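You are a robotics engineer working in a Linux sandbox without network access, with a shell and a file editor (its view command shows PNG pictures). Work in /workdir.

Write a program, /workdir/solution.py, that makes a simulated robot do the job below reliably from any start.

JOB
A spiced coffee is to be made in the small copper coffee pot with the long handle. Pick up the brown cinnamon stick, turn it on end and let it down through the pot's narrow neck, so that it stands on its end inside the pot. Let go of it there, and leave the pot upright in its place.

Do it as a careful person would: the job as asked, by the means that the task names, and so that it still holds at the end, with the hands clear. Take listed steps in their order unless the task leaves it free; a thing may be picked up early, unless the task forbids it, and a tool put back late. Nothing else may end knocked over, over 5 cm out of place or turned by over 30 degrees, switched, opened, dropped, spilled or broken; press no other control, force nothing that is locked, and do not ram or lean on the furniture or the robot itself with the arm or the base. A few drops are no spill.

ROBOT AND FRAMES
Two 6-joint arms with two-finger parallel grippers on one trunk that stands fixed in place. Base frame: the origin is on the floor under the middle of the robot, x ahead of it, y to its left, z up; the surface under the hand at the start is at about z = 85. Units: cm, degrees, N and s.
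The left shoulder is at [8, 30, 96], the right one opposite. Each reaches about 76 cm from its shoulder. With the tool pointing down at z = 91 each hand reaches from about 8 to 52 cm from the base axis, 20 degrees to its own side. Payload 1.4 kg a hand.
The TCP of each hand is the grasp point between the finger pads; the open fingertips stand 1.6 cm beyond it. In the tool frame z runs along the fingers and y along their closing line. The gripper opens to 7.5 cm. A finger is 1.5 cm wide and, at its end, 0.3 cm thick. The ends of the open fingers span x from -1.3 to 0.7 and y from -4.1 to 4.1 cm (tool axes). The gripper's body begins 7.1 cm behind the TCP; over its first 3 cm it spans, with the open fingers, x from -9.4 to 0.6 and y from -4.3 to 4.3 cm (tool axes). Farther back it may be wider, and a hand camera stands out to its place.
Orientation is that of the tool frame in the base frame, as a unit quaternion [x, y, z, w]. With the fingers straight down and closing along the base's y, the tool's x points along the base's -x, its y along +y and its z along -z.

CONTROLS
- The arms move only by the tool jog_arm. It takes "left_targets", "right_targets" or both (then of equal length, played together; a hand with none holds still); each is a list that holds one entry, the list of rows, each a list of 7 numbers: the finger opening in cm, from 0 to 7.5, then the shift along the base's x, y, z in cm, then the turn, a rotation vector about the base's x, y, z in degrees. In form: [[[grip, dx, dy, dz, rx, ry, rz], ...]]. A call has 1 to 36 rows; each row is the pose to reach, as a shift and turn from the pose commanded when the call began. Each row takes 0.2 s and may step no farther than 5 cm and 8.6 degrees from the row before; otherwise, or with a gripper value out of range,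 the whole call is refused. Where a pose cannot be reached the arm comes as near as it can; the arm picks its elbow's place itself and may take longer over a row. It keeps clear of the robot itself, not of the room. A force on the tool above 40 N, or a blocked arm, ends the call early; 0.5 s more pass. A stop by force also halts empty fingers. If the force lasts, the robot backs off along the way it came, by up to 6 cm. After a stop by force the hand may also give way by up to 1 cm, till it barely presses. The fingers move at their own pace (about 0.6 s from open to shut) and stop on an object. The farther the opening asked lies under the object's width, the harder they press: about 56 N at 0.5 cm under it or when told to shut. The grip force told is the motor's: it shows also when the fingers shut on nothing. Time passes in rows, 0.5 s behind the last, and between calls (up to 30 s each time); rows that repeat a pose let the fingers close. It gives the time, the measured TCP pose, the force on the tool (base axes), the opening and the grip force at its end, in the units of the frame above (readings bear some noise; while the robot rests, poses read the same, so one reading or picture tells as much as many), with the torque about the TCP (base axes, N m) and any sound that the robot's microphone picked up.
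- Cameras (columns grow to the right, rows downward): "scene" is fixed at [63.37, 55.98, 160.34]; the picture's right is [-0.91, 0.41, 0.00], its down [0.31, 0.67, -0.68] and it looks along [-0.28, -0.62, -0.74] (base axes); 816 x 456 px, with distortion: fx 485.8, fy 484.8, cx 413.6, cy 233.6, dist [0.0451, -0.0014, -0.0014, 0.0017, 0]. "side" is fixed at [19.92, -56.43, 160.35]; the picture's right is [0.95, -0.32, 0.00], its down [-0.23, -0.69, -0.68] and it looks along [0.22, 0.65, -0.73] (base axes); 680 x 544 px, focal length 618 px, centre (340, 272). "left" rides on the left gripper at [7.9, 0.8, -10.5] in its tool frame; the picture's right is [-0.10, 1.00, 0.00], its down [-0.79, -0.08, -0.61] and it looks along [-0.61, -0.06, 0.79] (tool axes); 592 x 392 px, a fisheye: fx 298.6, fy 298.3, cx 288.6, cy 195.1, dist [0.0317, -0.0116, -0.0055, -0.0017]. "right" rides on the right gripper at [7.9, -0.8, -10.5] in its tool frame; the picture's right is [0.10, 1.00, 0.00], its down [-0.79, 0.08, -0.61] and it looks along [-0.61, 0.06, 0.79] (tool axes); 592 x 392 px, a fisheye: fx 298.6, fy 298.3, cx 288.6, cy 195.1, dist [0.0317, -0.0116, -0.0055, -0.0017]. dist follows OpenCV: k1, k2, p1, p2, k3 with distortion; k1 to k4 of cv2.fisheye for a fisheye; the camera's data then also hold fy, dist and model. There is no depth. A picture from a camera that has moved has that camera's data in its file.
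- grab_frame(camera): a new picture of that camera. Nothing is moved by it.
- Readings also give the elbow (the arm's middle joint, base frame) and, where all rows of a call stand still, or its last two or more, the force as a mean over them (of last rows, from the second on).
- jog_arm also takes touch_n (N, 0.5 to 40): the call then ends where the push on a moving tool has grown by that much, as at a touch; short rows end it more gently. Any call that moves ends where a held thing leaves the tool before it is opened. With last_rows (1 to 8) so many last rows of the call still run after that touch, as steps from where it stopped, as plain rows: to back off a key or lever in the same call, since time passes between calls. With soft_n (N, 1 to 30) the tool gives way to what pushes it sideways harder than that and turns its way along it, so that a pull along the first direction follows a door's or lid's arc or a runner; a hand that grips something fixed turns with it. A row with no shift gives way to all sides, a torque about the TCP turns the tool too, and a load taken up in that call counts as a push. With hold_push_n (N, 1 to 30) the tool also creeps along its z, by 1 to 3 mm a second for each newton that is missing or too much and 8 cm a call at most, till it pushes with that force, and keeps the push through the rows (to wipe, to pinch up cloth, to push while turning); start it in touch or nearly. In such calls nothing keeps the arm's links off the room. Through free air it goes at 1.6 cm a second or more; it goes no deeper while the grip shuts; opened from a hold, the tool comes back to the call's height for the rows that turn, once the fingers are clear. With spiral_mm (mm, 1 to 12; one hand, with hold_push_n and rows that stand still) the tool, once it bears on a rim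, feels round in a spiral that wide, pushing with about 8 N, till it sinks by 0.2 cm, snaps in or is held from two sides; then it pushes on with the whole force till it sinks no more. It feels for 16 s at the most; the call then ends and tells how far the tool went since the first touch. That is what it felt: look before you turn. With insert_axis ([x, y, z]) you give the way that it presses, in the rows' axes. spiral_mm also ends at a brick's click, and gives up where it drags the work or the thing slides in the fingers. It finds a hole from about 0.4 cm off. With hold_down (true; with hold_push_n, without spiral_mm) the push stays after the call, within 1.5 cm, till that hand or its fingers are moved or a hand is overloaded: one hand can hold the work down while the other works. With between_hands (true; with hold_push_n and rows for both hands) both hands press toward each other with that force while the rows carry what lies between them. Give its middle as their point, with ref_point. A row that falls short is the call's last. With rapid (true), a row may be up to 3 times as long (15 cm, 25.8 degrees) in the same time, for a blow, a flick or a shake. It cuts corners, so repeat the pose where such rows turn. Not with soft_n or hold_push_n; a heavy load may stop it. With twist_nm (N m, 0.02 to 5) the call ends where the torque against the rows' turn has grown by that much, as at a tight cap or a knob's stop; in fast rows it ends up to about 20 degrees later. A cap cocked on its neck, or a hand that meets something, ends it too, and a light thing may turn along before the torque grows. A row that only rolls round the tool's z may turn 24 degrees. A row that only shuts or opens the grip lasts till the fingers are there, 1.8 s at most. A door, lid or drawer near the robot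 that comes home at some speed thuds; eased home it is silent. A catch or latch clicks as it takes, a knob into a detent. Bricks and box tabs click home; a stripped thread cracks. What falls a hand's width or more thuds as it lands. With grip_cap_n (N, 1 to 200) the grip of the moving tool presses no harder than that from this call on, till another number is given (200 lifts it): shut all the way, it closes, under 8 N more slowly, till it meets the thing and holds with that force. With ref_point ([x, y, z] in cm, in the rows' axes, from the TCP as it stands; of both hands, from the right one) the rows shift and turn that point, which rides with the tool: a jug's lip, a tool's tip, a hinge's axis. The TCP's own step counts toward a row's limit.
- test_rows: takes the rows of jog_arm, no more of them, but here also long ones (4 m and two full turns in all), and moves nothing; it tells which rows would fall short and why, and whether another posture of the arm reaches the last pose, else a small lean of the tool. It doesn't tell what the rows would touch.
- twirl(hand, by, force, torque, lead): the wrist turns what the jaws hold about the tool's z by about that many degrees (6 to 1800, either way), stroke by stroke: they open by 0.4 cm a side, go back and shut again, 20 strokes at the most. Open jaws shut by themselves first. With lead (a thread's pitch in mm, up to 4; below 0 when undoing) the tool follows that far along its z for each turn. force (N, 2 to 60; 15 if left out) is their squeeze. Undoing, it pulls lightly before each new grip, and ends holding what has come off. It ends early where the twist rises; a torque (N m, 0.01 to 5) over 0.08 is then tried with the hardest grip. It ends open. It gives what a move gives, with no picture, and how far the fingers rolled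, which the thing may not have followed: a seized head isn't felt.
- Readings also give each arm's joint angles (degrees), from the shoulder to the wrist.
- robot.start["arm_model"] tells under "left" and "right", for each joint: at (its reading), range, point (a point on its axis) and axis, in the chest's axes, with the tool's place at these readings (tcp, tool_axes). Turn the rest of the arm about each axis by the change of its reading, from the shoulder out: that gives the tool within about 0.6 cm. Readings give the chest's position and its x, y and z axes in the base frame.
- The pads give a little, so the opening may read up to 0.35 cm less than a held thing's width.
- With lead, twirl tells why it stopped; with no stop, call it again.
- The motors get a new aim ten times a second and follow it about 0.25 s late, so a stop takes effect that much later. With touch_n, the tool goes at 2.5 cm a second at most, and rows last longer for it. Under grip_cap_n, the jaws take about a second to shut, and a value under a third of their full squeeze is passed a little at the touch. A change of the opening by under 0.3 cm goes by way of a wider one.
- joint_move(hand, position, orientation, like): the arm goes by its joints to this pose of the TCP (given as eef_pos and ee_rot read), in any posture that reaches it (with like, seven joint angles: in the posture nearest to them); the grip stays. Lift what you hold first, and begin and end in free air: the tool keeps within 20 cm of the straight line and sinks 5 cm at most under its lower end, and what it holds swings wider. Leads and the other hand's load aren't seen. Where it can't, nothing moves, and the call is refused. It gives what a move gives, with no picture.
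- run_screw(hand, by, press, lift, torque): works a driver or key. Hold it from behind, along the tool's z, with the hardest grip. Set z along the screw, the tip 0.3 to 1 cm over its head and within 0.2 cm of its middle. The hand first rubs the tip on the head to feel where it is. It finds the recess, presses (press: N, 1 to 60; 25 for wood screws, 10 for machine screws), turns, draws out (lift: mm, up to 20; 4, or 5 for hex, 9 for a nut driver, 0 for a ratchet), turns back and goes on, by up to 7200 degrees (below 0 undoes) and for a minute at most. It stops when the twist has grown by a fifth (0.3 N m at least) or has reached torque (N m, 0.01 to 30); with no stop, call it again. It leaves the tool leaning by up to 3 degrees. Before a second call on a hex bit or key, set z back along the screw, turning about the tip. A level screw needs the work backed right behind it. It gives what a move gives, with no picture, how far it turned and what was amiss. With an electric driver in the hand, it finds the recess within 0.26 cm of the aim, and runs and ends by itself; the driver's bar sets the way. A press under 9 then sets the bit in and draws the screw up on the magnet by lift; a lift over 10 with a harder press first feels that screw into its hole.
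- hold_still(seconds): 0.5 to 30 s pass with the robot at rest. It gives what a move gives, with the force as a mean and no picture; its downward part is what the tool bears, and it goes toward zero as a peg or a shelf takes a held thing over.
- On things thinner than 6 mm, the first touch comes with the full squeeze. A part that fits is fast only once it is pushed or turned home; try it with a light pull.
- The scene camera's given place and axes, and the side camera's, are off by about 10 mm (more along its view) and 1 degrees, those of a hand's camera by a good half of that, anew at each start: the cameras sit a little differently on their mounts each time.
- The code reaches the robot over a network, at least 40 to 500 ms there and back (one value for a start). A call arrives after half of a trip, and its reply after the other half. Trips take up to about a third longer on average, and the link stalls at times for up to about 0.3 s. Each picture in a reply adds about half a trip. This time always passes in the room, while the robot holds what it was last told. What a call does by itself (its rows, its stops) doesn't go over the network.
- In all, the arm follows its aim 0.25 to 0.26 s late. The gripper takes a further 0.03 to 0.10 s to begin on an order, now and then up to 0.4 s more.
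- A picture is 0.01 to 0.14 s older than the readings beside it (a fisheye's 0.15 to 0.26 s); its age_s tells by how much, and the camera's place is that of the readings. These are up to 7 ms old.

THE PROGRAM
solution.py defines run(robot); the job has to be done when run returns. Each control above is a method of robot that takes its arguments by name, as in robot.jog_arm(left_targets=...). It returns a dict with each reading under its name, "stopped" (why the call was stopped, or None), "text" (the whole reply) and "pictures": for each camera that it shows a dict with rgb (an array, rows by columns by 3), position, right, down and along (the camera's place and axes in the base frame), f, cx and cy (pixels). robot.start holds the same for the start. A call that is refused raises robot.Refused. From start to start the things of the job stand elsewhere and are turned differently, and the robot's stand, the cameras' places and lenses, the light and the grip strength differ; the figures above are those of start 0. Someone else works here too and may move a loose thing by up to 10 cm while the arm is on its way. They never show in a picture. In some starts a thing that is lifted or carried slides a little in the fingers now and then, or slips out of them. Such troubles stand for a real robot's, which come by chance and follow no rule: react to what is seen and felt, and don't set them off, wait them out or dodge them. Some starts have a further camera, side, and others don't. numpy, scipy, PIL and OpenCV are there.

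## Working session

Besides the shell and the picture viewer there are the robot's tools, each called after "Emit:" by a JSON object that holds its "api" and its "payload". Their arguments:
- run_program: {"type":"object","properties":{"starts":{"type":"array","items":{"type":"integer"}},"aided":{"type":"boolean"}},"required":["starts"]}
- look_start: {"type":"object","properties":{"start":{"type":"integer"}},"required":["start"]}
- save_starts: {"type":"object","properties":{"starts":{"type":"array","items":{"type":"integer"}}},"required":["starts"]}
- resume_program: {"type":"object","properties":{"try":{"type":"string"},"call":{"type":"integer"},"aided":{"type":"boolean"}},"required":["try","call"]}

Start 0 reads:
time: 0.0
left_eef_pos: [39.78, 29.97, 88.55]
left_ee_rot: [0.005, 1.0, 0.004, 0.002]
left_force: [-0.9, -0.2, -0.1]
left_ft_torque: [-0.02, 0.03, 0.0]
left_width: 7.5
left_finger_force: 0.0
left_joint angles: [0.3, 26.7, 0.0, 93.1, 59.9, 90.5, -0.3]
left_elbow: [19.88, 29.89, 119.6]
right_eef_pos: [39.78, -30.31, 88.43]
right_ee_rot: [0.0, 1.0, -0.004, 0.002]
right_force: [0.2, 0.0, 0.1]
right_ft_torque: [-0.02, -0.01, 0.0]
right_width: 7.5
right_finger_force: 0.0
right_joint angles: [-0.3, 26.8, 0.0, 93.3, 59.7, 90.5, -0.3]
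right_elbow: [19.9, -30.1, 119.6]
chest position: [-0.01, 0.0, 95.99]
chest axes: [[1.0, 0.0, 0.0], [0.0, 1.0, 0.0], [0.0, 0.0, 1.0]]
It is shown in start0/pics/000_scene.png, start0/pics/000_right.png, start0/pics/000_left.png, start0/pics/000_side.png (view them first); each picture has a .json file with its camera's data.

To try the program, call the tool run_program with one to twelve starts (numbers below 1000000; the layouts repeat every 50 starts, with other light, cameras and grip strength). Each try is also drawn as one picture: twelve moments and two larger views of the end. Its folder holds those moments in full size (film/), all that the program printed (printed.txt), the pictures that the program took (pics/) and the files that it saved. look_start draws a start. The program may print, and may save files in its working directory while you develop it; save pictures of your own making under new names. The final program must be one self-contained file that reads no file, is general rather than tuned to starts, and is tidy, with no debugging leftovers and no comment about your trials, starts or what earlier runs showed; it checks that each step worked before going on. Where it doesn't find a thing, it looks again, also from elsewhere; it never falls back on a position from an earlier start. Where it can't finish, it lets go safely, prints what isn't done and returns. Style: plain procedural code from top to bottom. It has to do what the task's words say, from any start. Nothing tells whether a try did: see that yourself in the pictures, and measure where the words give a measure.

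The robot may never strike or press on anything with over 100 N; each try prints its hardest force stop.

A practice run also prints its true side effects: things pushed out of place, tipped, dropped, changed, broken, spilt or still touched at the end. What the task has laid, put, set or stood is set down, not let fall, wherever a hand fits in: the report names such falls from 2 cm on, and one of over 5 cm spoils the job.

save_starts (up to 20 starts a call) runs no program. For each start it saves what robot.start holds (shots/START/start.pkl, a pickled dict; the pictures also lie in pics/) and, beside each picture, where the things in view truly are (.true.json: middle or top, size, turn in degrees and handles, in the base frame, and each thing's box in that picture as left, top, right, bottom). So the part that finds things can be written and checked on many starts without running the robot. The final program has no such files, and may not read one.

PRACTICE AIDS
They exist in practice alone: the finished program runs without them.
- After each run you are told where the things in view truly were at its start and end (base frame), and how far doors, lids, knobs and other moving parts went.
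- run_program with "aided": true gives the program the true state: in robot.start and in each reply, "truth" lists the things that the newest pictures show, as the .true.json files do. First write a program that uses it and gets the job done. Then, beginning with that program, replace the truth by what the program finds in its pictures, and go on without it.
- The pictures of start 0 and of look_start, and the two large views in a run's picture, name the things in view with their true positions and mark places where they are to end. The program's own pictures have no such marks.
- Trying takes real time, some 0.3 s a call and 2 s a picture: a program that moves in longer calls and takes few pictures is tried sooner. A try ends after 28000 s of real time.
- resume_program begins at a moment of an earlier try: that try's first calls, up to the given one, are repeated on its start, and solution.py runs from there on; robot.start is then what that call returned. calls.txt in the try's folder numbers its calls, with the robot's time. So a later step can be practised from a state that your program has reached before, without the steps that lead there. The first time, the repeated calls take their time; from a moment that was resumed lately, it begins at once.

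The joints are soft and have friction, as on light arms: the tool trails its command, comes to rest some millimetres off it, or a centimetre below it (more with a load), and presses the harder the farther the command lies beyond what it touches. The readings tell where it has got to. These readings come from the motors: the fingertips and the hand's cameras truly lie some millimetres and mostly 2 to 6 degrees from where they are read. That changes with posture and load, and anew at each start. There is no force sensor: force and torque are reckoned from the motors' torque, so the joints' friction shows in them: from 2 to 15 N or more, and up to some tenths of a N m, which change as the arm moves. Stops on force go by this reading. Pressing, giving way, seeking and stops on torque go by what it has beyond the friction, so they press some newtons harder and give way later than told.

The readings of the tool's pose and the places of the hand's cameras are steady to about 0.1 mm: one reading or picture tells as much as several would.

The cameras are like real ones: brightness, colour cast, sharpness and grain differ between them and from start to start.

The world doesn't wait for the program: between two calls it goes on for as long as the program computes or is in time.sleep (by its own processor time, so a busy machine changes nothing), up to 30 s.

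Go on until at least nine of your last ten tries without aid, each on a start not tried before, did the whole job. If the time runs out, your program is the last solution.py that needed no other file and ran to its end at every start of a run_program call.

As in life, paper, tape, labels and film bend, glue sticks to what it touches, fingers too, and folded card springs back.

```bash
cd /workdir; ls -laR . | head -50; cat start0/pics/*.json; nproc; python3 -c "import cv2, scipy, numpy; print(cv2.__version__, scipy.__version__, numpy.__version__)"
```

```text
.:
total 16
drwxr-xr-x  4 agent agent 4096 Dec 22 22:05 .
drwxr-xr-x 22 root  root  4096 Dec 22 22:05 ..
drwxr-xr-x  2 agent agent 4096 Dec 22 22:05 pics
drwxr-xr-x  3 agent agent 4096 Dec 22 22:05 start0

./pics:
total 8
drwxr-xr-x 2 agent agent 4096 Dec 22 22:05 .
drwxr-xr-x 4 agent agent 4096 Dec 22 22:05 ..

./start0:
total 12
drwxr-xr-x 3 agent agent 4096 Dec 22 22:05 .
drwxr-xr-x 4 agent agent 4096 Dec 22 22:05 ..
drwxr-xr-x 2 agent agent 4096 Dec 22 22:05 pics

./start0/pics:
total 1952
drwxr-xr-x 2 agent agent   4096 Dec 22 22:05 .
drwxr-xr-x 3 agent agent   4096 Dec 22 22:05 ..
-rw-r--r-- 1 agent agent    267 Jan  1  1970 000_left.json
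-rw-r--r-- 1 agent agent 334327 Jan  1  1970 000_left.png
-rw-r--r-- 1 agent agent    274 Jan  1  1970 000_right.json
-rw-r--r-- 1 agent agent 355350 Jan  1  1970 000_right.png
-rw-r--r-- 1 agent agent    273 Jan  1  1970 000_scene.json
-rw-r--r-- 1 agent agent 611620 Jan  1  1970 000_scene.png
-rw-r--r-- 1 agent agent    197 Jan  1  1970 000_side.json
-rw-r--r-- 1 agent agent 665245 Jan  1  1970 000_side.png
{"position": [31.9, 30.76, 99.0], "right": [0.109, 0.994, 0.009], "down": [0.7833, -0.0914, 0.6149], "along": [0.6121, -0.06, -0.7885], "f": 298.6, "cx": 288.6, "cy": 195.1, "fy": 298.3, "dist": [0.0317, -0.0116, -0.0055, -0.0017], "model": "fisheye", "age_s": 0.218}{"position": [31.83, -31.04, 98.91], "right": [-0.0974, 0.9953, -0.0082], "down": [0.7847, 0.0818, 0.6144], "along": [0.6121, 0.0535, -0.789], "f": 298.6, "cx": 288.6, "cy": 195.1, "fy": 298.3, "dist": [0.0317, -0.0116, -0.0055, -0.0017], "model": "fisheye", "age_s": 0.205}{"position": [63.37, 55.98, 160.34], "right": [-0.9101, 0.4145, 0.0], "down": [0.3051, 0.6698, -0.677], "along": [-0.2806, -0.6161, -0.736], "f": 485.8, "cx": 413.6, "cy": 233.6, "fy": 484.8, "dist": [0.0451, -0.0014, -0.0014, 0.0017, 0], "model": "radial", "age_s": 0.092}{"position": [19.92, -56.43, 160.35], "right": [0.9485, -0.3168, 0.0], "down": [-0.2313, -0.6925, -0.6834], "along": [0.2165, 0.6482, -0.7301], "f": 617.5, "cx": 340.0, "cy": 272.0, "age_s": 0.096}2
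4.12.0 1.16.1 2.3.5
```

View /workdir/start0/pics/000_scene.png

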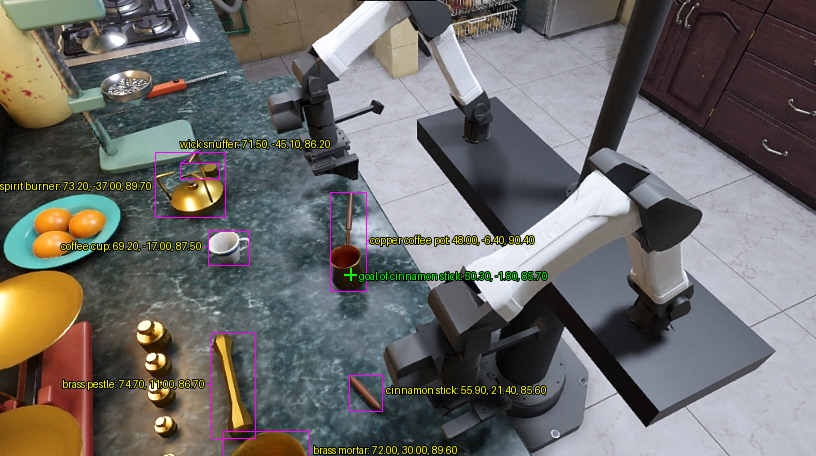

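View /workdir/start0/pics/000_right.png

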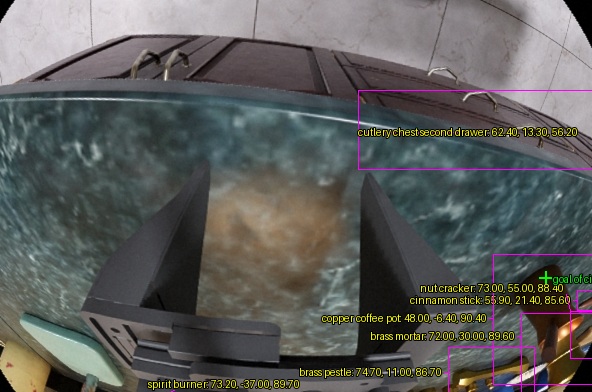

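View /workdir/start0/pics/000_left.png

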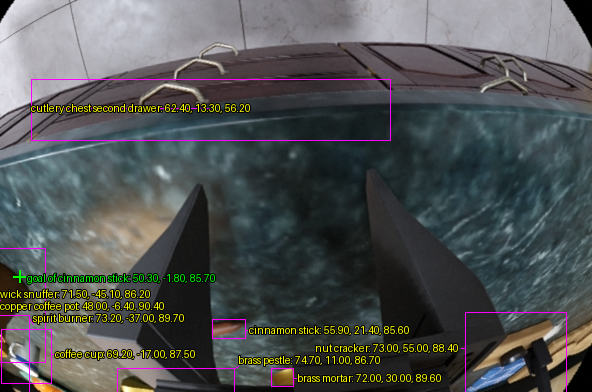

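View /workdir/start0/pics/000_side.png

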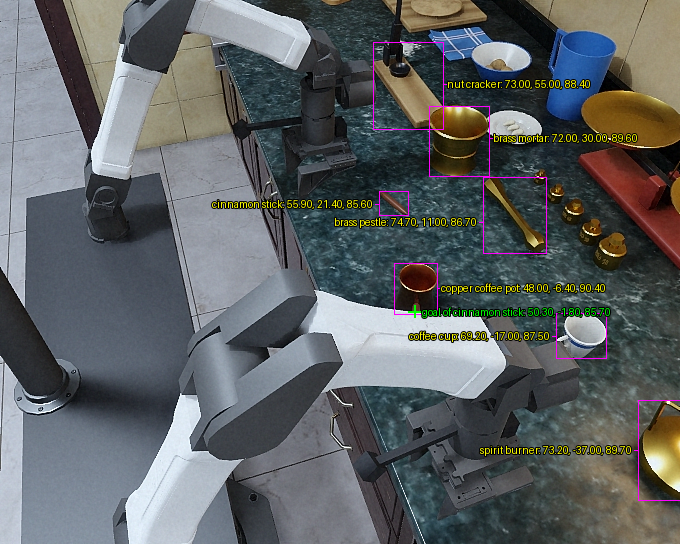

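Emit:
{"api": "save_starts", "payload": {"starts": [0,1,2,3,4,5,6,7,8,9,10,11,12,13,14,15,16,17,18,19]}}

```text
shots/0: start.pkl, pics/000_scene.true.json, pics/000_right.true.json, pics/000_left.true.json, pics/000_side.true.json
shots/1: start.pkl, pics/000_scene.true.json, pics/000_right.true.json, pics/000_left.true.json, pics/000_side.true.json
shots/2: start.pkl, pics/000_scene.true.json, pics/000_right.true.json, pics/000_left.true.json, pics/000_side.true.json
shots/3: start.pkl, pics/000_scene.true.json, pics/000_right.true.json, pics/000_left.true.json, pics/000_side.true.json
shots/4: start.pkl, pics/000_scene.true.json, pics/000_right.true.json, pics/000_left.true.json, pics/000_side.true.json
shots/5: start.pkl, pics/000_scene.true.json, pics/000_right.true.json, pics/000_left.true.json, pics/000_side.true.json
shots/6: start.pkl, pics/000_scene.true.json, pics/000_right.true.json, pics/000_left.true.json, pics/000_side.true.json
shots/7: start.pkl, pics/000_scene.true.json, pics/000_right.true.json, pics/000_left.true.json, pics/000_side.true.json
shots/8: start.pkl, pics/000_scene.true.json, pics/000_right.true.json, pics/000_left.true.json, pics/000_side.true.json
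shots/9: start.pkl, pics/000_scene.true.json, pics/000_right.true.json, pics/000_left.true.json, pics/000_side.true.json
shots/10: start.pkl, pics/000_scene.true.json, pics/000_right.true.json, pics/000_left.true.json, pics/000_side.true.json
shots/11: start.pkl, pics/000_scene.true.json, pics/000_right.true.json, pics/000_left.true.json, pics/000_side.true.json
shots/12: start.pkl, pics/000_scene.true.json, pics/000_right.true.json, pics/000_left.true.json, pics/000_side.true.json
shots/13: start.pkl, pics/000_scene.true.json, pics/000_right.true.json, pics/000_left.true.json, pics/000_side.true.json
shots/14: start.pkl, pics/000_scene.true.json, pics/000_right.true.json, pics/000_left.true.json, pics/000_side.true.json
shots/15: start.pkl, pics/000_scene.true.json, pics/000_right.true.json, pics/000_left.true.json, pics/000_side.true.json
shots/16: start.pkl, pics/000_scene.true.json, pics/000_right.true.json, pics/000_left.true.json, pics/000_side.true.json
shots/17: start.pkl, pics/000_scene.true.json, pics/000_right.true.json, pics/000_left.true.json, pics/000_side.true.json
shots/18: start.pkl, pics/000_scene.true.json, pics/000_right.true.json, pics/000_left.true.json, pics/000_side.true.json
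shots/19: start.pkl, pics/000_scene.true.json, pics/000_right.true.json, pics/000_left.true.json, pics/000_side.true.json
```

```bash
cd /workdir; ls shots/0 shots/0/pics; cat shots/0/pics/000_scene.true.json; python3 -c "
import pickle
s=pickle.load(open('shots/0/start.pkl','rb'))
for k,v in s.items():
    if k=='pictures':
        for c,p in v.items(): print(c,{a:(b if a!='rgb' else b.shape) for a,b in p.items()})
    else: print(k,repr(v))
"
```

```text
shots/0:
pics
start.pkl

shots/0/pics:
000_left.json
000_left.png
000_left.true.json
000_right.json
000_right.png
000_right.true.json
000_scene.json
000_scene.png
000_scene.true.json
000_side.json
000_side.png
000_side.true.json
{"time_s": 0.0, "things": [{"name": "cinnamon stick", "centre": [55.9, 21.4, 85.6], "size": [8.0, 1.2, 1.2], "yaw": -71.0, "tilt": 0, "foot_top_z": [85.0, 86.2], "box": [349, 375, 382, 411]}, {"name": "copper coffee pot", "centre": [48.0, -6.4, 90.4], "size": [16.6, 6.4, 10.7], "yaw": -116.0, "tilt": 0, "foot_top_z": [85.0, 95.7], "handles": [[46.0, -10.5, 93.7]], "box": [330, 192, 366, 291]}, {"name": "brass mortar", "centre": [72.0, 30.0, 89.6], "size": [11.2, 10.7, 9.2], "yaw": -180.0, "tilt": 0, "foot_top_z": [85.0, 94.2], "box": [223, 431, 309, 467]}, {"name": "coffee cup", "centre": [69.2, -17.0, 87.5], "size": [7.4, 5.8, 5.1], "yaw": -180.0, "tilt": 0, "foot_top_z": [85.0, 90.1], "box": [208, 231, 249, 265]}, {"name": "wick snuffer", "centre": [71.5, -45.1, 86.2], "size": [8.1, 3.1, 2.5], "yaw": 10.0, "tilt": 0, "foot_top_z": [85.0, 87.5], "handles": [[73.4, -44.7, 87.0]], "box": [180, 163, 219, 179]}, {"name": "spirit burner", "centre": [73.2, -37.0, 89.7], "size": [11.2, 11.6, 9.5], "yaw": -90.0, "tilt": 0, "foot_top_z": [85.0, 94.5], "box": [155, 152, 225, 217]}, {"name": "brass pestle",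 "centre": [74.7, 11.0, 86.7], "size": [18.0, 3.6, 3.6], "yaw": -90.0, "tilt": 22, "foot_top_z": [84.3, 89.0], "handles": [[74.7, 10.0, 86.7]], "box": [211, 333, 255, 438]}, {"name": "nut cracker", "centre": [73.0, 55.0, 88.4], "size": [26.0, 8.0, 6.8], "yaw": -90.0, "tilt": 0, "foot_top_z": [85.0, 91.8]}, {"name": "cutlery chest second drawer", "centre": [62.4, 13.3, 56.2], "handles": [[41.5, 13.3, 58.2]], "moves": "slides", "axis": [-1.0, 0.0, 0.0], "now": 0.0, "shut_open": [0.0, 35.9]}]}stopped None
text 'time: 0.0\nleft_eef_pos: [39.78, 29.97, 88.55]\nleft_ee_rot: [0.005, 1.0, 0.004, 0.002]\nleft_force: [-0.9, -0.2, -0.1]\nleft_ft_torque: [-0.02, 0.03, 0.0]\nleft_width: 7.5\nleft_finger_force: 0.0\nleft_joint angles: [0.3, 26.7, 0.0, 93.1, 59.9, 90.5, -0.3]\nleft_elbow: [19.88, 29.89, 119.6]\nright_eef_pos: [39.78, -30.31, 88.43]\nright_ee_rot: [0.0, 1.0, -0.004, 0.002]\nright_force: [0.2, 0.0, 0.1]\nright_ft_torque: [-0.02, -0.01, 0.0]\nright_width: 7.5\nright_finger_force: 0.0\nright_joint angles: [-0.3, 26.8, 0.0, 93.3, 59.7, 90.5, -0.3]\nright_elbow: [19.9, -30.1, 119.6]\nchest position: [-0.01, 0.0, 95.99]\nchest axes: [[1.0, 0.0, 0.0], [0.0, 1.0, 0.0], [0.0, 0.0, 1.0]]'
time 0.0
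left_eef_pos [39.78, 29.97, 88.55]
left_ee_rot [0.005, 1.0, 0.004, 0.002]
left_force [-0.9, -0.2, -0.1]
left_ft_torque [-0.02, 0.03, 0.0]
left_width 7.5
left_finger_force 0.0
left_joint angles [0.3, 26.7, 0.0, 93.1, 59.9, 90.5, -0.3]
left_elbow [19.88, 29.89, 119.6]
right_eef_pos [39.78, -30.31, 88.43]
right_ee_rot [0.0, 1.0, -0.004, 0.002]
right_force [0.2, 0.0, 0.1]
right_ft_torque [-0.02, -0.01, 0.0]
right_width 7.5
right_finger_force 0.0
right_joint angles [-0.3, 26.8, 0.0, 93.3, 59.7, 90.5, -0.3]
right_elbow [19.9, -30.1, 119.6]
chest position [-0.01, 0.0, 95.99]
chest axes [[1.0, 0.0, 0.0], [0.0, 1.0, 0.0], [0.0, 0.0, 1.0]]
scene {'position': array([ 63.37,  55.98, 160.34]), 'right': array([-0.9101,  0.4145,  0.    ]), 'down': array([ 0.3051,  0.6698, -0.677 ]), 'along': array([-0.2806, -0.6161, -0.736 ]), 'f': 485.8, 'cx': 413.6, 'cy': 233.6, 'fy': 484.8, 'dist': array([ 0.0451, -0.0014, -0.0014,  0.0017,  0.    ]), 'model': 'radial', 'age_s': 0.092, 'rgb': (456, 816, 3)}
right {'position': array([ 31.83, -31.04,  98.91]), 'right': array([-0.0974,  0.9953, -0.0082]), 'down': array([0.7847, 0.0818, 0.6144]), 'along': array([ 0.6121,  0.0535, -0.789 ]), 'f': 298.6, 'cx': 288.6, 'cy': 195.1, 'fy': 298.3, 'dist': array([ 0.0317, -0.0116, -0.0055, -0.0017]), 'model': 'fisheye', 'age_s': 0.205, 'rgb': (392, 592, 3)}
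left {'position': array([31.9 , 30.76, 99.  ]), 'right': array([0.109, 0.994, 0.009]), 'down': array([ 0.7833, -0.0914,  0.6149]), 'along': array([ 0.6121, -0.06  , -0.7885]), 'f': 298.6, 'cx': 288.6, 'cy': 195.1, 'fy': 298.3, 'dist': array([ 0.0317, -0.0116, -0.0055, -0.0017]), 'model': 'fisheye', 'age_s': 0.218, 'rgb': (392, 592, 3)}
side {'position': array([ 19.92, -56.43, 160.35]), 'right': array([ 0.9485, -0.3168,  0.    ]), 'down': array([-0.2313, -0.6925, -0.6834]), 'along': array([ 0.2165,  0.6482, -0.7301]), 'f': 617.5, 'cx': 340.0, 'cy': 272.0, 'age_s': 0.096, 'rgb': (544, 680, 3)}
arm_model {'left': {'at': [0.33, 26.69, 0.0, 93.13, 59.94, 90.48, -0.29], 'range': [[-148.0, 173.0], [-88.0, 118.0], [0.0, 0.0], [2.0, 175.0], [-88.0, 88.0], [2.0, 178.0], [-118.0, 118.0]], 'point': [[6.0, 30.0, -4.09], [8.0, 29.99, 0.0], [8.0, 29.99, 0.0], [19.86, 29.92, 23.59], [44.1, 29.78, 16.61], [48.08, 29.76, 9.22], [44.14, 29.81, 5.68]], 'axis': [[0.0, 0.0, -1.0], [0.0057, 1.0, 0.0], [0.0, 0.0, 0.0], [0.0057, 1.0, 0.0], [0.0057, 1.0, 0.0], [1.0, -0.0057, 0.0042], [-0.0042, -0.0083, 1.0]], 'slides': [False, False, False, False, False, False, False], 'tcp': [39.8, 29.97, -7.44], 'tool_axes': [[-0.9999, 0.0108, -0.0042], [0.0107, 0.9999, 0.0083], [0.0042, 0.0083, -1.0]]}, 'right': {'at': [-0.26, 26.78, 0.0, 93.31, 59.73, 90.46, -0.29], 'range': [[-148.0, 173.0], [-88.0, 118.0], [0.0, 0.0], [2.0, 175.0], [-88.0, 88.0], [2.0, 178.0], [-118.0, 118.0]], 'point': [[6.0, -30.0, -4.09], [8.0, -30.01, 0.0], [8.0, -30.01, 0.0], [19.9, -30.06, 23.57], [44.1, -30.17, 16.48], [48.08, -30.19, 9.09], [44.14, -30.2, 5.55]], 'axis': [[0.0, 0.0, 1.0], [0.0046, 1.0, 0.0], [0.0, 0.0, 0.0], [0.0046, 1.0, 0.0], [0.0046, 1.0, 0.0], [-1.0, 0.0046, -0.0033], [0.0032, -0.0081, -1.0]], 'slides': [False,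 False, False, False, False, False, False], 'tcp': [39.78, -30.31, -7.57], 'tool_axes': [[-1.0, -0.0005, -0.0032], [-0.0005, 1.0, -0.0081], [0.0032, -0.0081, -1.0]]}}
```

Emit:
{"api": "save_starts", "payload": {"starts": [20,21,22,23,24,25,26,27,28,29]}}

```text
shots/20: start.pkl, pics/000_scene.true.json, pics/000_right.true.json, pics/000_left.true.json, pics/000_side.true.json
shots/21: start.pkl, pics/000_scene.true.json, pics/000_right.true.json, pics/000_left.true.json, pics/000_side.true.json
shots/22: start.pkl, pics/000_scene.true.json, pics/000_right.true.json, pics/000_left.true.json, pics/000_side.true.json
shots/23: start.pkl, pics/000_scene.true.json, pics/000_right.true.json, pics/000_left.true.json, pics/000_side.true.json
shots/24: start.pkl, pics/000_scene.true.json, pics/000_right.true.json, pics/000_left.true.json, pics/000_side.true.json
shots/25: start.pkl, pics/000_scene.true.json, pics/000_right.true.json, pics/000_left.true.json, pics/000_side.true.json
shots/26: start.pkl, pics/000_scene.true.json, pics/000_right.true.json, pics/000_left.true.json, pics/000_side.true.json
shots/27: start.pkl, pics/000_scene.true.json, pics/000_right.true.json, pics/000_left.true.json, pics/000_side.true.json
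shots/28: start.pkl, pics/000_scene.true.json, pics/000_right.true.json, pics/000_left.true.json, pics/000_side.true.json
shots/29: start.pkl, pics/000_scene.true.json, pics/000_right.true.json, pics/000_left.true.json, pics/000_side.true.json
```

```bash
cd /workdir; cat > summ.py <<'E'
import pickle,json,glob,os,numpy as np
for i in sorted(int(x) for x in os.listdir('shots')):
    s=pickle.load(open(f'shots/{i}/start.pkl','rb'))
    th={}
    for f in glob.glob(f'shots/{i}/pics/*.true.json'):
        for t in json.load(open(f))['things']: th[t['name']]=t
    a=th.get('cinnamon stick');p=th.get('copper coffee pot')
    sc=s['pictures']['scene']
    print(i,'stick',a['centre'],a['size'],a['yaw'],'pot',p['centre'],p['size'],p['yaw'],p['handles'],'L',s['left_eef_pos'],'cam',sc['position'],sc['f'],sc['rgb'].shape,'side' in s['pictures'], s['chest position'],len(th))
E
python3 summ.py
python3 -c "
import cv2,numpy as np
for b in range(3):
  ims=[cv2.resize(cv2.imread(f'shots/{i}/pics/000_scene.png'),(816,456)) for i in range(b*6,b*6+6)]
  cv2.imwrite(f'pics/m{b}.png',np.vstack([np.hstack(ims[j*2:j*2+2]) for j in range(3)]))
"
```

```text
0 stick [55.9, 21.4, 85.6] [8.0, 1.2, 1.2] -71.0 pot [48.0, -6.4, 90.4] [16.6, 6.4, 10.7] -116.0 [[46.0, -10.5, 93.7]] L [39.78, 29.97, 88.55] cam [ 63.37  55.98 160.34] 485.8 (456, 816, 3) True [-0.01, 0.0, 95.99] 9
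1 stick [69.2, 3.7, 85.6] [8.0, 1.2, 1.2] -171.0 pot [59.6, -23.8, 90.4] [16.6, 6.4, 10.7] 161.0 [[55.2, -22.3, 93.7]] L [39.72, 30.26, 88.56] cam [ 73.23  58.68 163.27] 603.1 (456, 816, 3) True [-0.01, -0.01, 95.99] 9
2 stick [44.1, 16.7, 85.6] [8.0, 1.2, 1.2] -24.0 pot [50.4, -18.7, 90.4] [16.6, 6.4, 10.7] -39.0 [[54.0, -21.6, 93.7]] L [39.8, 30.12, 88.62] cam [ 50.95 -52.25 164.94] 617.0 (456, 816, 3) True [-0.0, -0.01, 95.99] 8
3 stick [53.7, 12.9, 85.6] [8.0, 1.2, 1.2] -10.0 pot [52.6, -11.0, 90.4] [16.6, 6.4, 10.7] 23.0 [[56.8, -9.2, 93.7]] L [39.73, 30.07, 88.51] cam [ 21.66 -45.62 168.59] 552.7 (456, 816, 3) True [0.01, 0.0, 96.0] 8
4 stick [66.5, 4.6, 85.6] [8.0, 1.2, 1.2] -140.0 pot [60.2, -24.0, 90.4] [16.6, 6.4, 10.7] -72.0 [[61.7, -28.4, 93.7]] L [39.6, 30.05, 88.61] cam [ 11.47  98.97 221.07] 617.0 (456, 816, 3) True [0.01, 0.0, 96.01] 9
5 stick [60.0, 1.7, 85.6] [8.0, 1.2, 1.2] 6.0 pot [46.6, -9.6, 90.4] [16.6, 6.4, 10.7] 47.0 [[49.8, -6.2, 93.7]] L [39.72, 29.93, 88.63] cam [ 52.47  46.67 169.72] 617.0 (456, 816, 3) True [-0.0, 0.0, 96.01] 9
6 stick [58.9, 24.8, 85.6] [8.0, 1.2, 1.2] -55.0 pot [58.6, -19.8, 90.4] [16.6, 6.4, 10.7] 116.0 [[56.6, -15.7, 93.7]] L [39.78, 30.01, 88.45] cam [ -3.55 -77.81 231.21] 617.0 (456, 816, 3) True [0.0, 0.02, 96.01] 9
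7 stick [56.7, 17.2, 85.6] [8.0, 1.2, 1.2] 147.0 pot [59.7, -18.5, 90.4] [16.6, 6.4, 10.7] -79.0 [[60.6, -23.0, 93.7]] L [39.39, 30.12, 88.92] cam [ 56.42  53.53 166.  ] 526.3 (456, 816, 3) True [0.0, -0.02, 96.02] 9
8 stick [48.5, 21.8, 85.6] [8.0, 1.2, 1.2] 170.0 pot [54.4, 3.9, 90.4] [16.6, 6.4, 10.7] 109.0 [[52.9, 8.3, 93.7]] L [39.92, 30.28, 88.55] cam [-8.000e-02 -7.640e+01  1.809e+02] 617.0 (456, 816, 3) True [0.0, -0.0, 96.0] 9
9 stick [57.0, 8.5, 85.6] [8.0, 1.2, 1.2] -142.0 pot [55.8, -19.9, 90.4] [16.6, 6.4, 10.7] -113.0 [[54.0, -24.1, 93.7]] L [39.89, 30.26, 88.7] cam [ 27.55 -41.37 172.33] 580.5 (456, 816, 3) True [0.01, 0.03, 96.0] 9
10 stick [66.1, 13.4, 85.6] [8.0, 1.2, 1.2] -88.0 pot [55.4, -23.1, 90.4] [16.6, 6.4, 10.7] -3.0 [[60.0, -23.4, 93.7]] L [39.87, 30.07, 88.53] cam [ 20.32  46.4  166.32] 419.7 (456, 816, 3) True [-0.0, -0.01, 95.98] 9
11 stick [60.7, -5.4, 85.6] [8.0, 1.2, 1.2] 132.0 pot [49.1, -16.7, 90.4] [16.6, 6.4, 10.7] 0.0 [[53.7, -16.6, 93.7]] L [39.8, 29.9, 88.56] cam [ -3.17  74.1  181.18] 617.0 (456, 816, 3) True [-0.0, -0.0, 95.99] 13
12 stick [66.7, 2.1, 85.6] [8.0, 1.2, 1.2] -41.0 pot [55.3, -23.9, 90.4] [16.6, 6.4, 10.7] 38.0 [[59.0, -21.1, 93.7]] L [39.76, 30.0, 88.51] cam [ 64.33  67.98 145.92] 589.4 (456, 816, 3) True [-0.0, -0.01, 96.01] 9
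13 stick [49.2, 20.5, 85.6] [8.0, 1.2, 1.2] 35.0 pot [55.4, 0.4, 90.4] [16.6, 6.4, 10.7] 91.0 [[55.3, 5.0, 93.7]] L [39.91, 29.91, 88.51] cam [ 25.72 -82.48 184.05] 617.0 (456, 816, 3) True [-0.02, -0.01, 96.02] 11
14 stick [56.9, 12.9, 85.6] [8.0, 1.2, 1.2] 109.0 pot [43.9, -19.1, 90.4] [16.6, 6.4, 10.7] 173.0 [[39.4, -18.6, 93.7]] L [39.81, 29.93, 88.58] cam [ 27.54 -45.22 170.5 ] 544.2 (456, 816, 3) True [0.01, -0.01, 96.0] 12
15 stick [44.7, 6.2, 85.6] [8.0, 1.2, 1.2] 46.0 pot [52.4, -18.2, 90.4] [16.6, 6.4, 10.7] -110.0 [[50.9, -22.5, 93.7]] L [39.37, 29.99, 89.13] cam [ 15.78  44.81 168.34] 454.5 (456, 816, 3) True [0.0, 0.0, 96.0] 8
16 stick [46.8, 11.2, 85.6] [8.0, 1.2, 1.2] 176.0 pot [56.9, -23.3, 90.4] [16.6, 6.4, 10.7] -13.0 [[61.4, -24.4, 93.7]] L [39.73, 29.98, 88.52] cam [ 13.14  41.51 167.19] 564.0 (456, 816, 3) True [0.0, -0.01, 96.01] 9
17 stick [54.4, 21.0, 85.6] [8.0, 1.2, 1.2] 16.0 pot [53.5, -13.4, 90.4] [16.6, 6.4, 10.7] -178.0 [[48.9, -13.6, 93.7]] L [39.72, 30.07, 88.51] cam [ 72.18 -57.97 154.94] 617.0 (456, 816, 3) True [-0.01, -0.02, 96.0] 8
18 stick [54.3, -7.6, 85.6] [8.0, 1.2, 1.2] 89.0 pot [47.6, -32.4, 90.4] [16.6, 6.4, 10.7] -121.0 [[45.2, -36.3, 93.7]] L [39.76, 30.01, 88.49] cam [  8.51 -70.49 201.15] 617.0 (456, 816, 3) True [-0.0, 0.0, 96.0] 16
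19 stick [46.6, 8.9, 85.6] [8.0, 1.2, 1.2] 15.0 pot [57.9, -10.7, 90.4] [16.6, 6.4, 10.7] 175.0 [[53.3, -10.3, 93.7]] L [39.81, 30.06, 88.54] cam [ 28.68 -66.8  198.14] 617.0 (456, 816, 3) True [-0.0, 0.01, 96.02] 9
20 stick [48.7, -5.9, 85.6] [8.0, 1.2, 1.2] 75.0 pot [60.9, -9.4, 90.4] [16.6, 6.4, 10.7] 158.0 [[56.6, -7.6, 93.7]] L [39.87, 30.21, 88.51] cam [ 25.59  46.51 168.34] 430.5 (456, 816, 3) True [0.02, -0.01, 96.01] 9
21 stick [62.8, 12.2, 85.6] [8.0, 1.2, 1.2] 162.0 pot [62.1, -2.9, 90.4] [16.6, 6.4, 10.7] 110.0 [[60.6, 1.4, 93.7]] L [39.86, 30.34, 88.42] cam [ 29.96 -50.1  166.95] 617.0 (456, 816, 3) True [0.0, -0.0, 96.01] 2
22 stick [54.4, 23.5, 85.6] [8.0, 1.2, 1.2] -173.0 pot [51.0, -7.5, 90.4] [16.6, 6.4, 10.7] -68.0 [[52.7, -11.8, 93.7]] L [39.82, 29.97, 88.51] cam [ 23.68 -54.07 163.63] 496.5 (456, 816, 3) True [0.0, -0.01, 96.0] 9
23 stick [63.1, 25.4, 85.6] [8.0, 1.2, 1.2] 74.0 pot [52.3, -3.6, 90.4] [16.6, 6.4, 10.7] 162.0 [[47.9, -2.1, 93.7]] L [39.73, 30.09, 88.5] cam [ 18.79  78.18 190.55] 617.0 (456, 816, 3) True [-0.0, -0.01, 95.99] 8
24 stick [54.7, 14.3, 85.6] [8.0, 1.2, 1.2] 103.0 pot [47.1, -9.5, 90.4] [16.6, 6.4, 10.7] -47.0 [[50.3, -12.9, 93.7]] L [39.68, 30.07, 88.61] cam [ 52.81  98.78 161.94] 617.0 (456, 816, 3) True [0.0, -0.01, 95.99] 12
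25 stick [61.9, 6.5, 85.6] [8.0, 1.2, 1.2] 126.0 pot [58.9, -15.3, 90.4] [16.6, 6.4, 10.7] -108.0 [[57.5, -19.6, 93.7]] L [39.71, 30.21, 88.59] cam [ 68.12 -51.33 166.8 ] 617.0 (456, 816, 3) True [0.01, -0.01, 96.01] 3
26 stick [47.9, 1.9, 85.6] [8.0, 1.2, 1.2] -76.0 pot [38.2, -13.9, 90.4] [16.6, 6.4, 10.7] 137.0 [[34.9, -10.8, 93.7]] L [39.38, 29.92, 88.9] cam [ 59.19  81.37 183.25] 617.0 (456, 816, 3) True [0.0, -0.0, 95.98] 11
27 stick [48.9, 17.8, 85.6] [8.0, 1.2, 1.2] 85.0 pot [54.1, -5.2, 90.4] [16.6, 6.4, 10.7] 46.0 [[57.3, -1.9, 93.7]] L [40.05, 29.71, 89.01] cam [  8.23 -58.27 198.4 ] 617.0 (456, 816, 3) True [-0.01, 0.01, 96.01] 9
28 stick [60.9, 1.4, 85.6] [8.0, 1.2, 1.2] 52.0 pot [41.1, -15.9, 90.4] [16.6, 6.4, 10.7] 17.0 [[45.5, -14.6, 93.7]] L [39.62, 29.72, 88.81] cam [ 14.41  43.44 168.59] 458.0 (456, 816, 3) True [0.01, -0.0, 95.99] 13
29 stick [58.8, 10.8, 85.6] [8.0, 1.2, 1.2] -14.0 pot [57.2, -1.6, 90.4] [16.6, 6.4, 10.7] -89.0 [[57.2, -6.2, 93.7]] L [39.75, 29.82, 88.45] cam [ 79.75 -58.06 151.37] 585.1 (456, 816, 3) True [-0.01, 0.02, 95.98] 8
```

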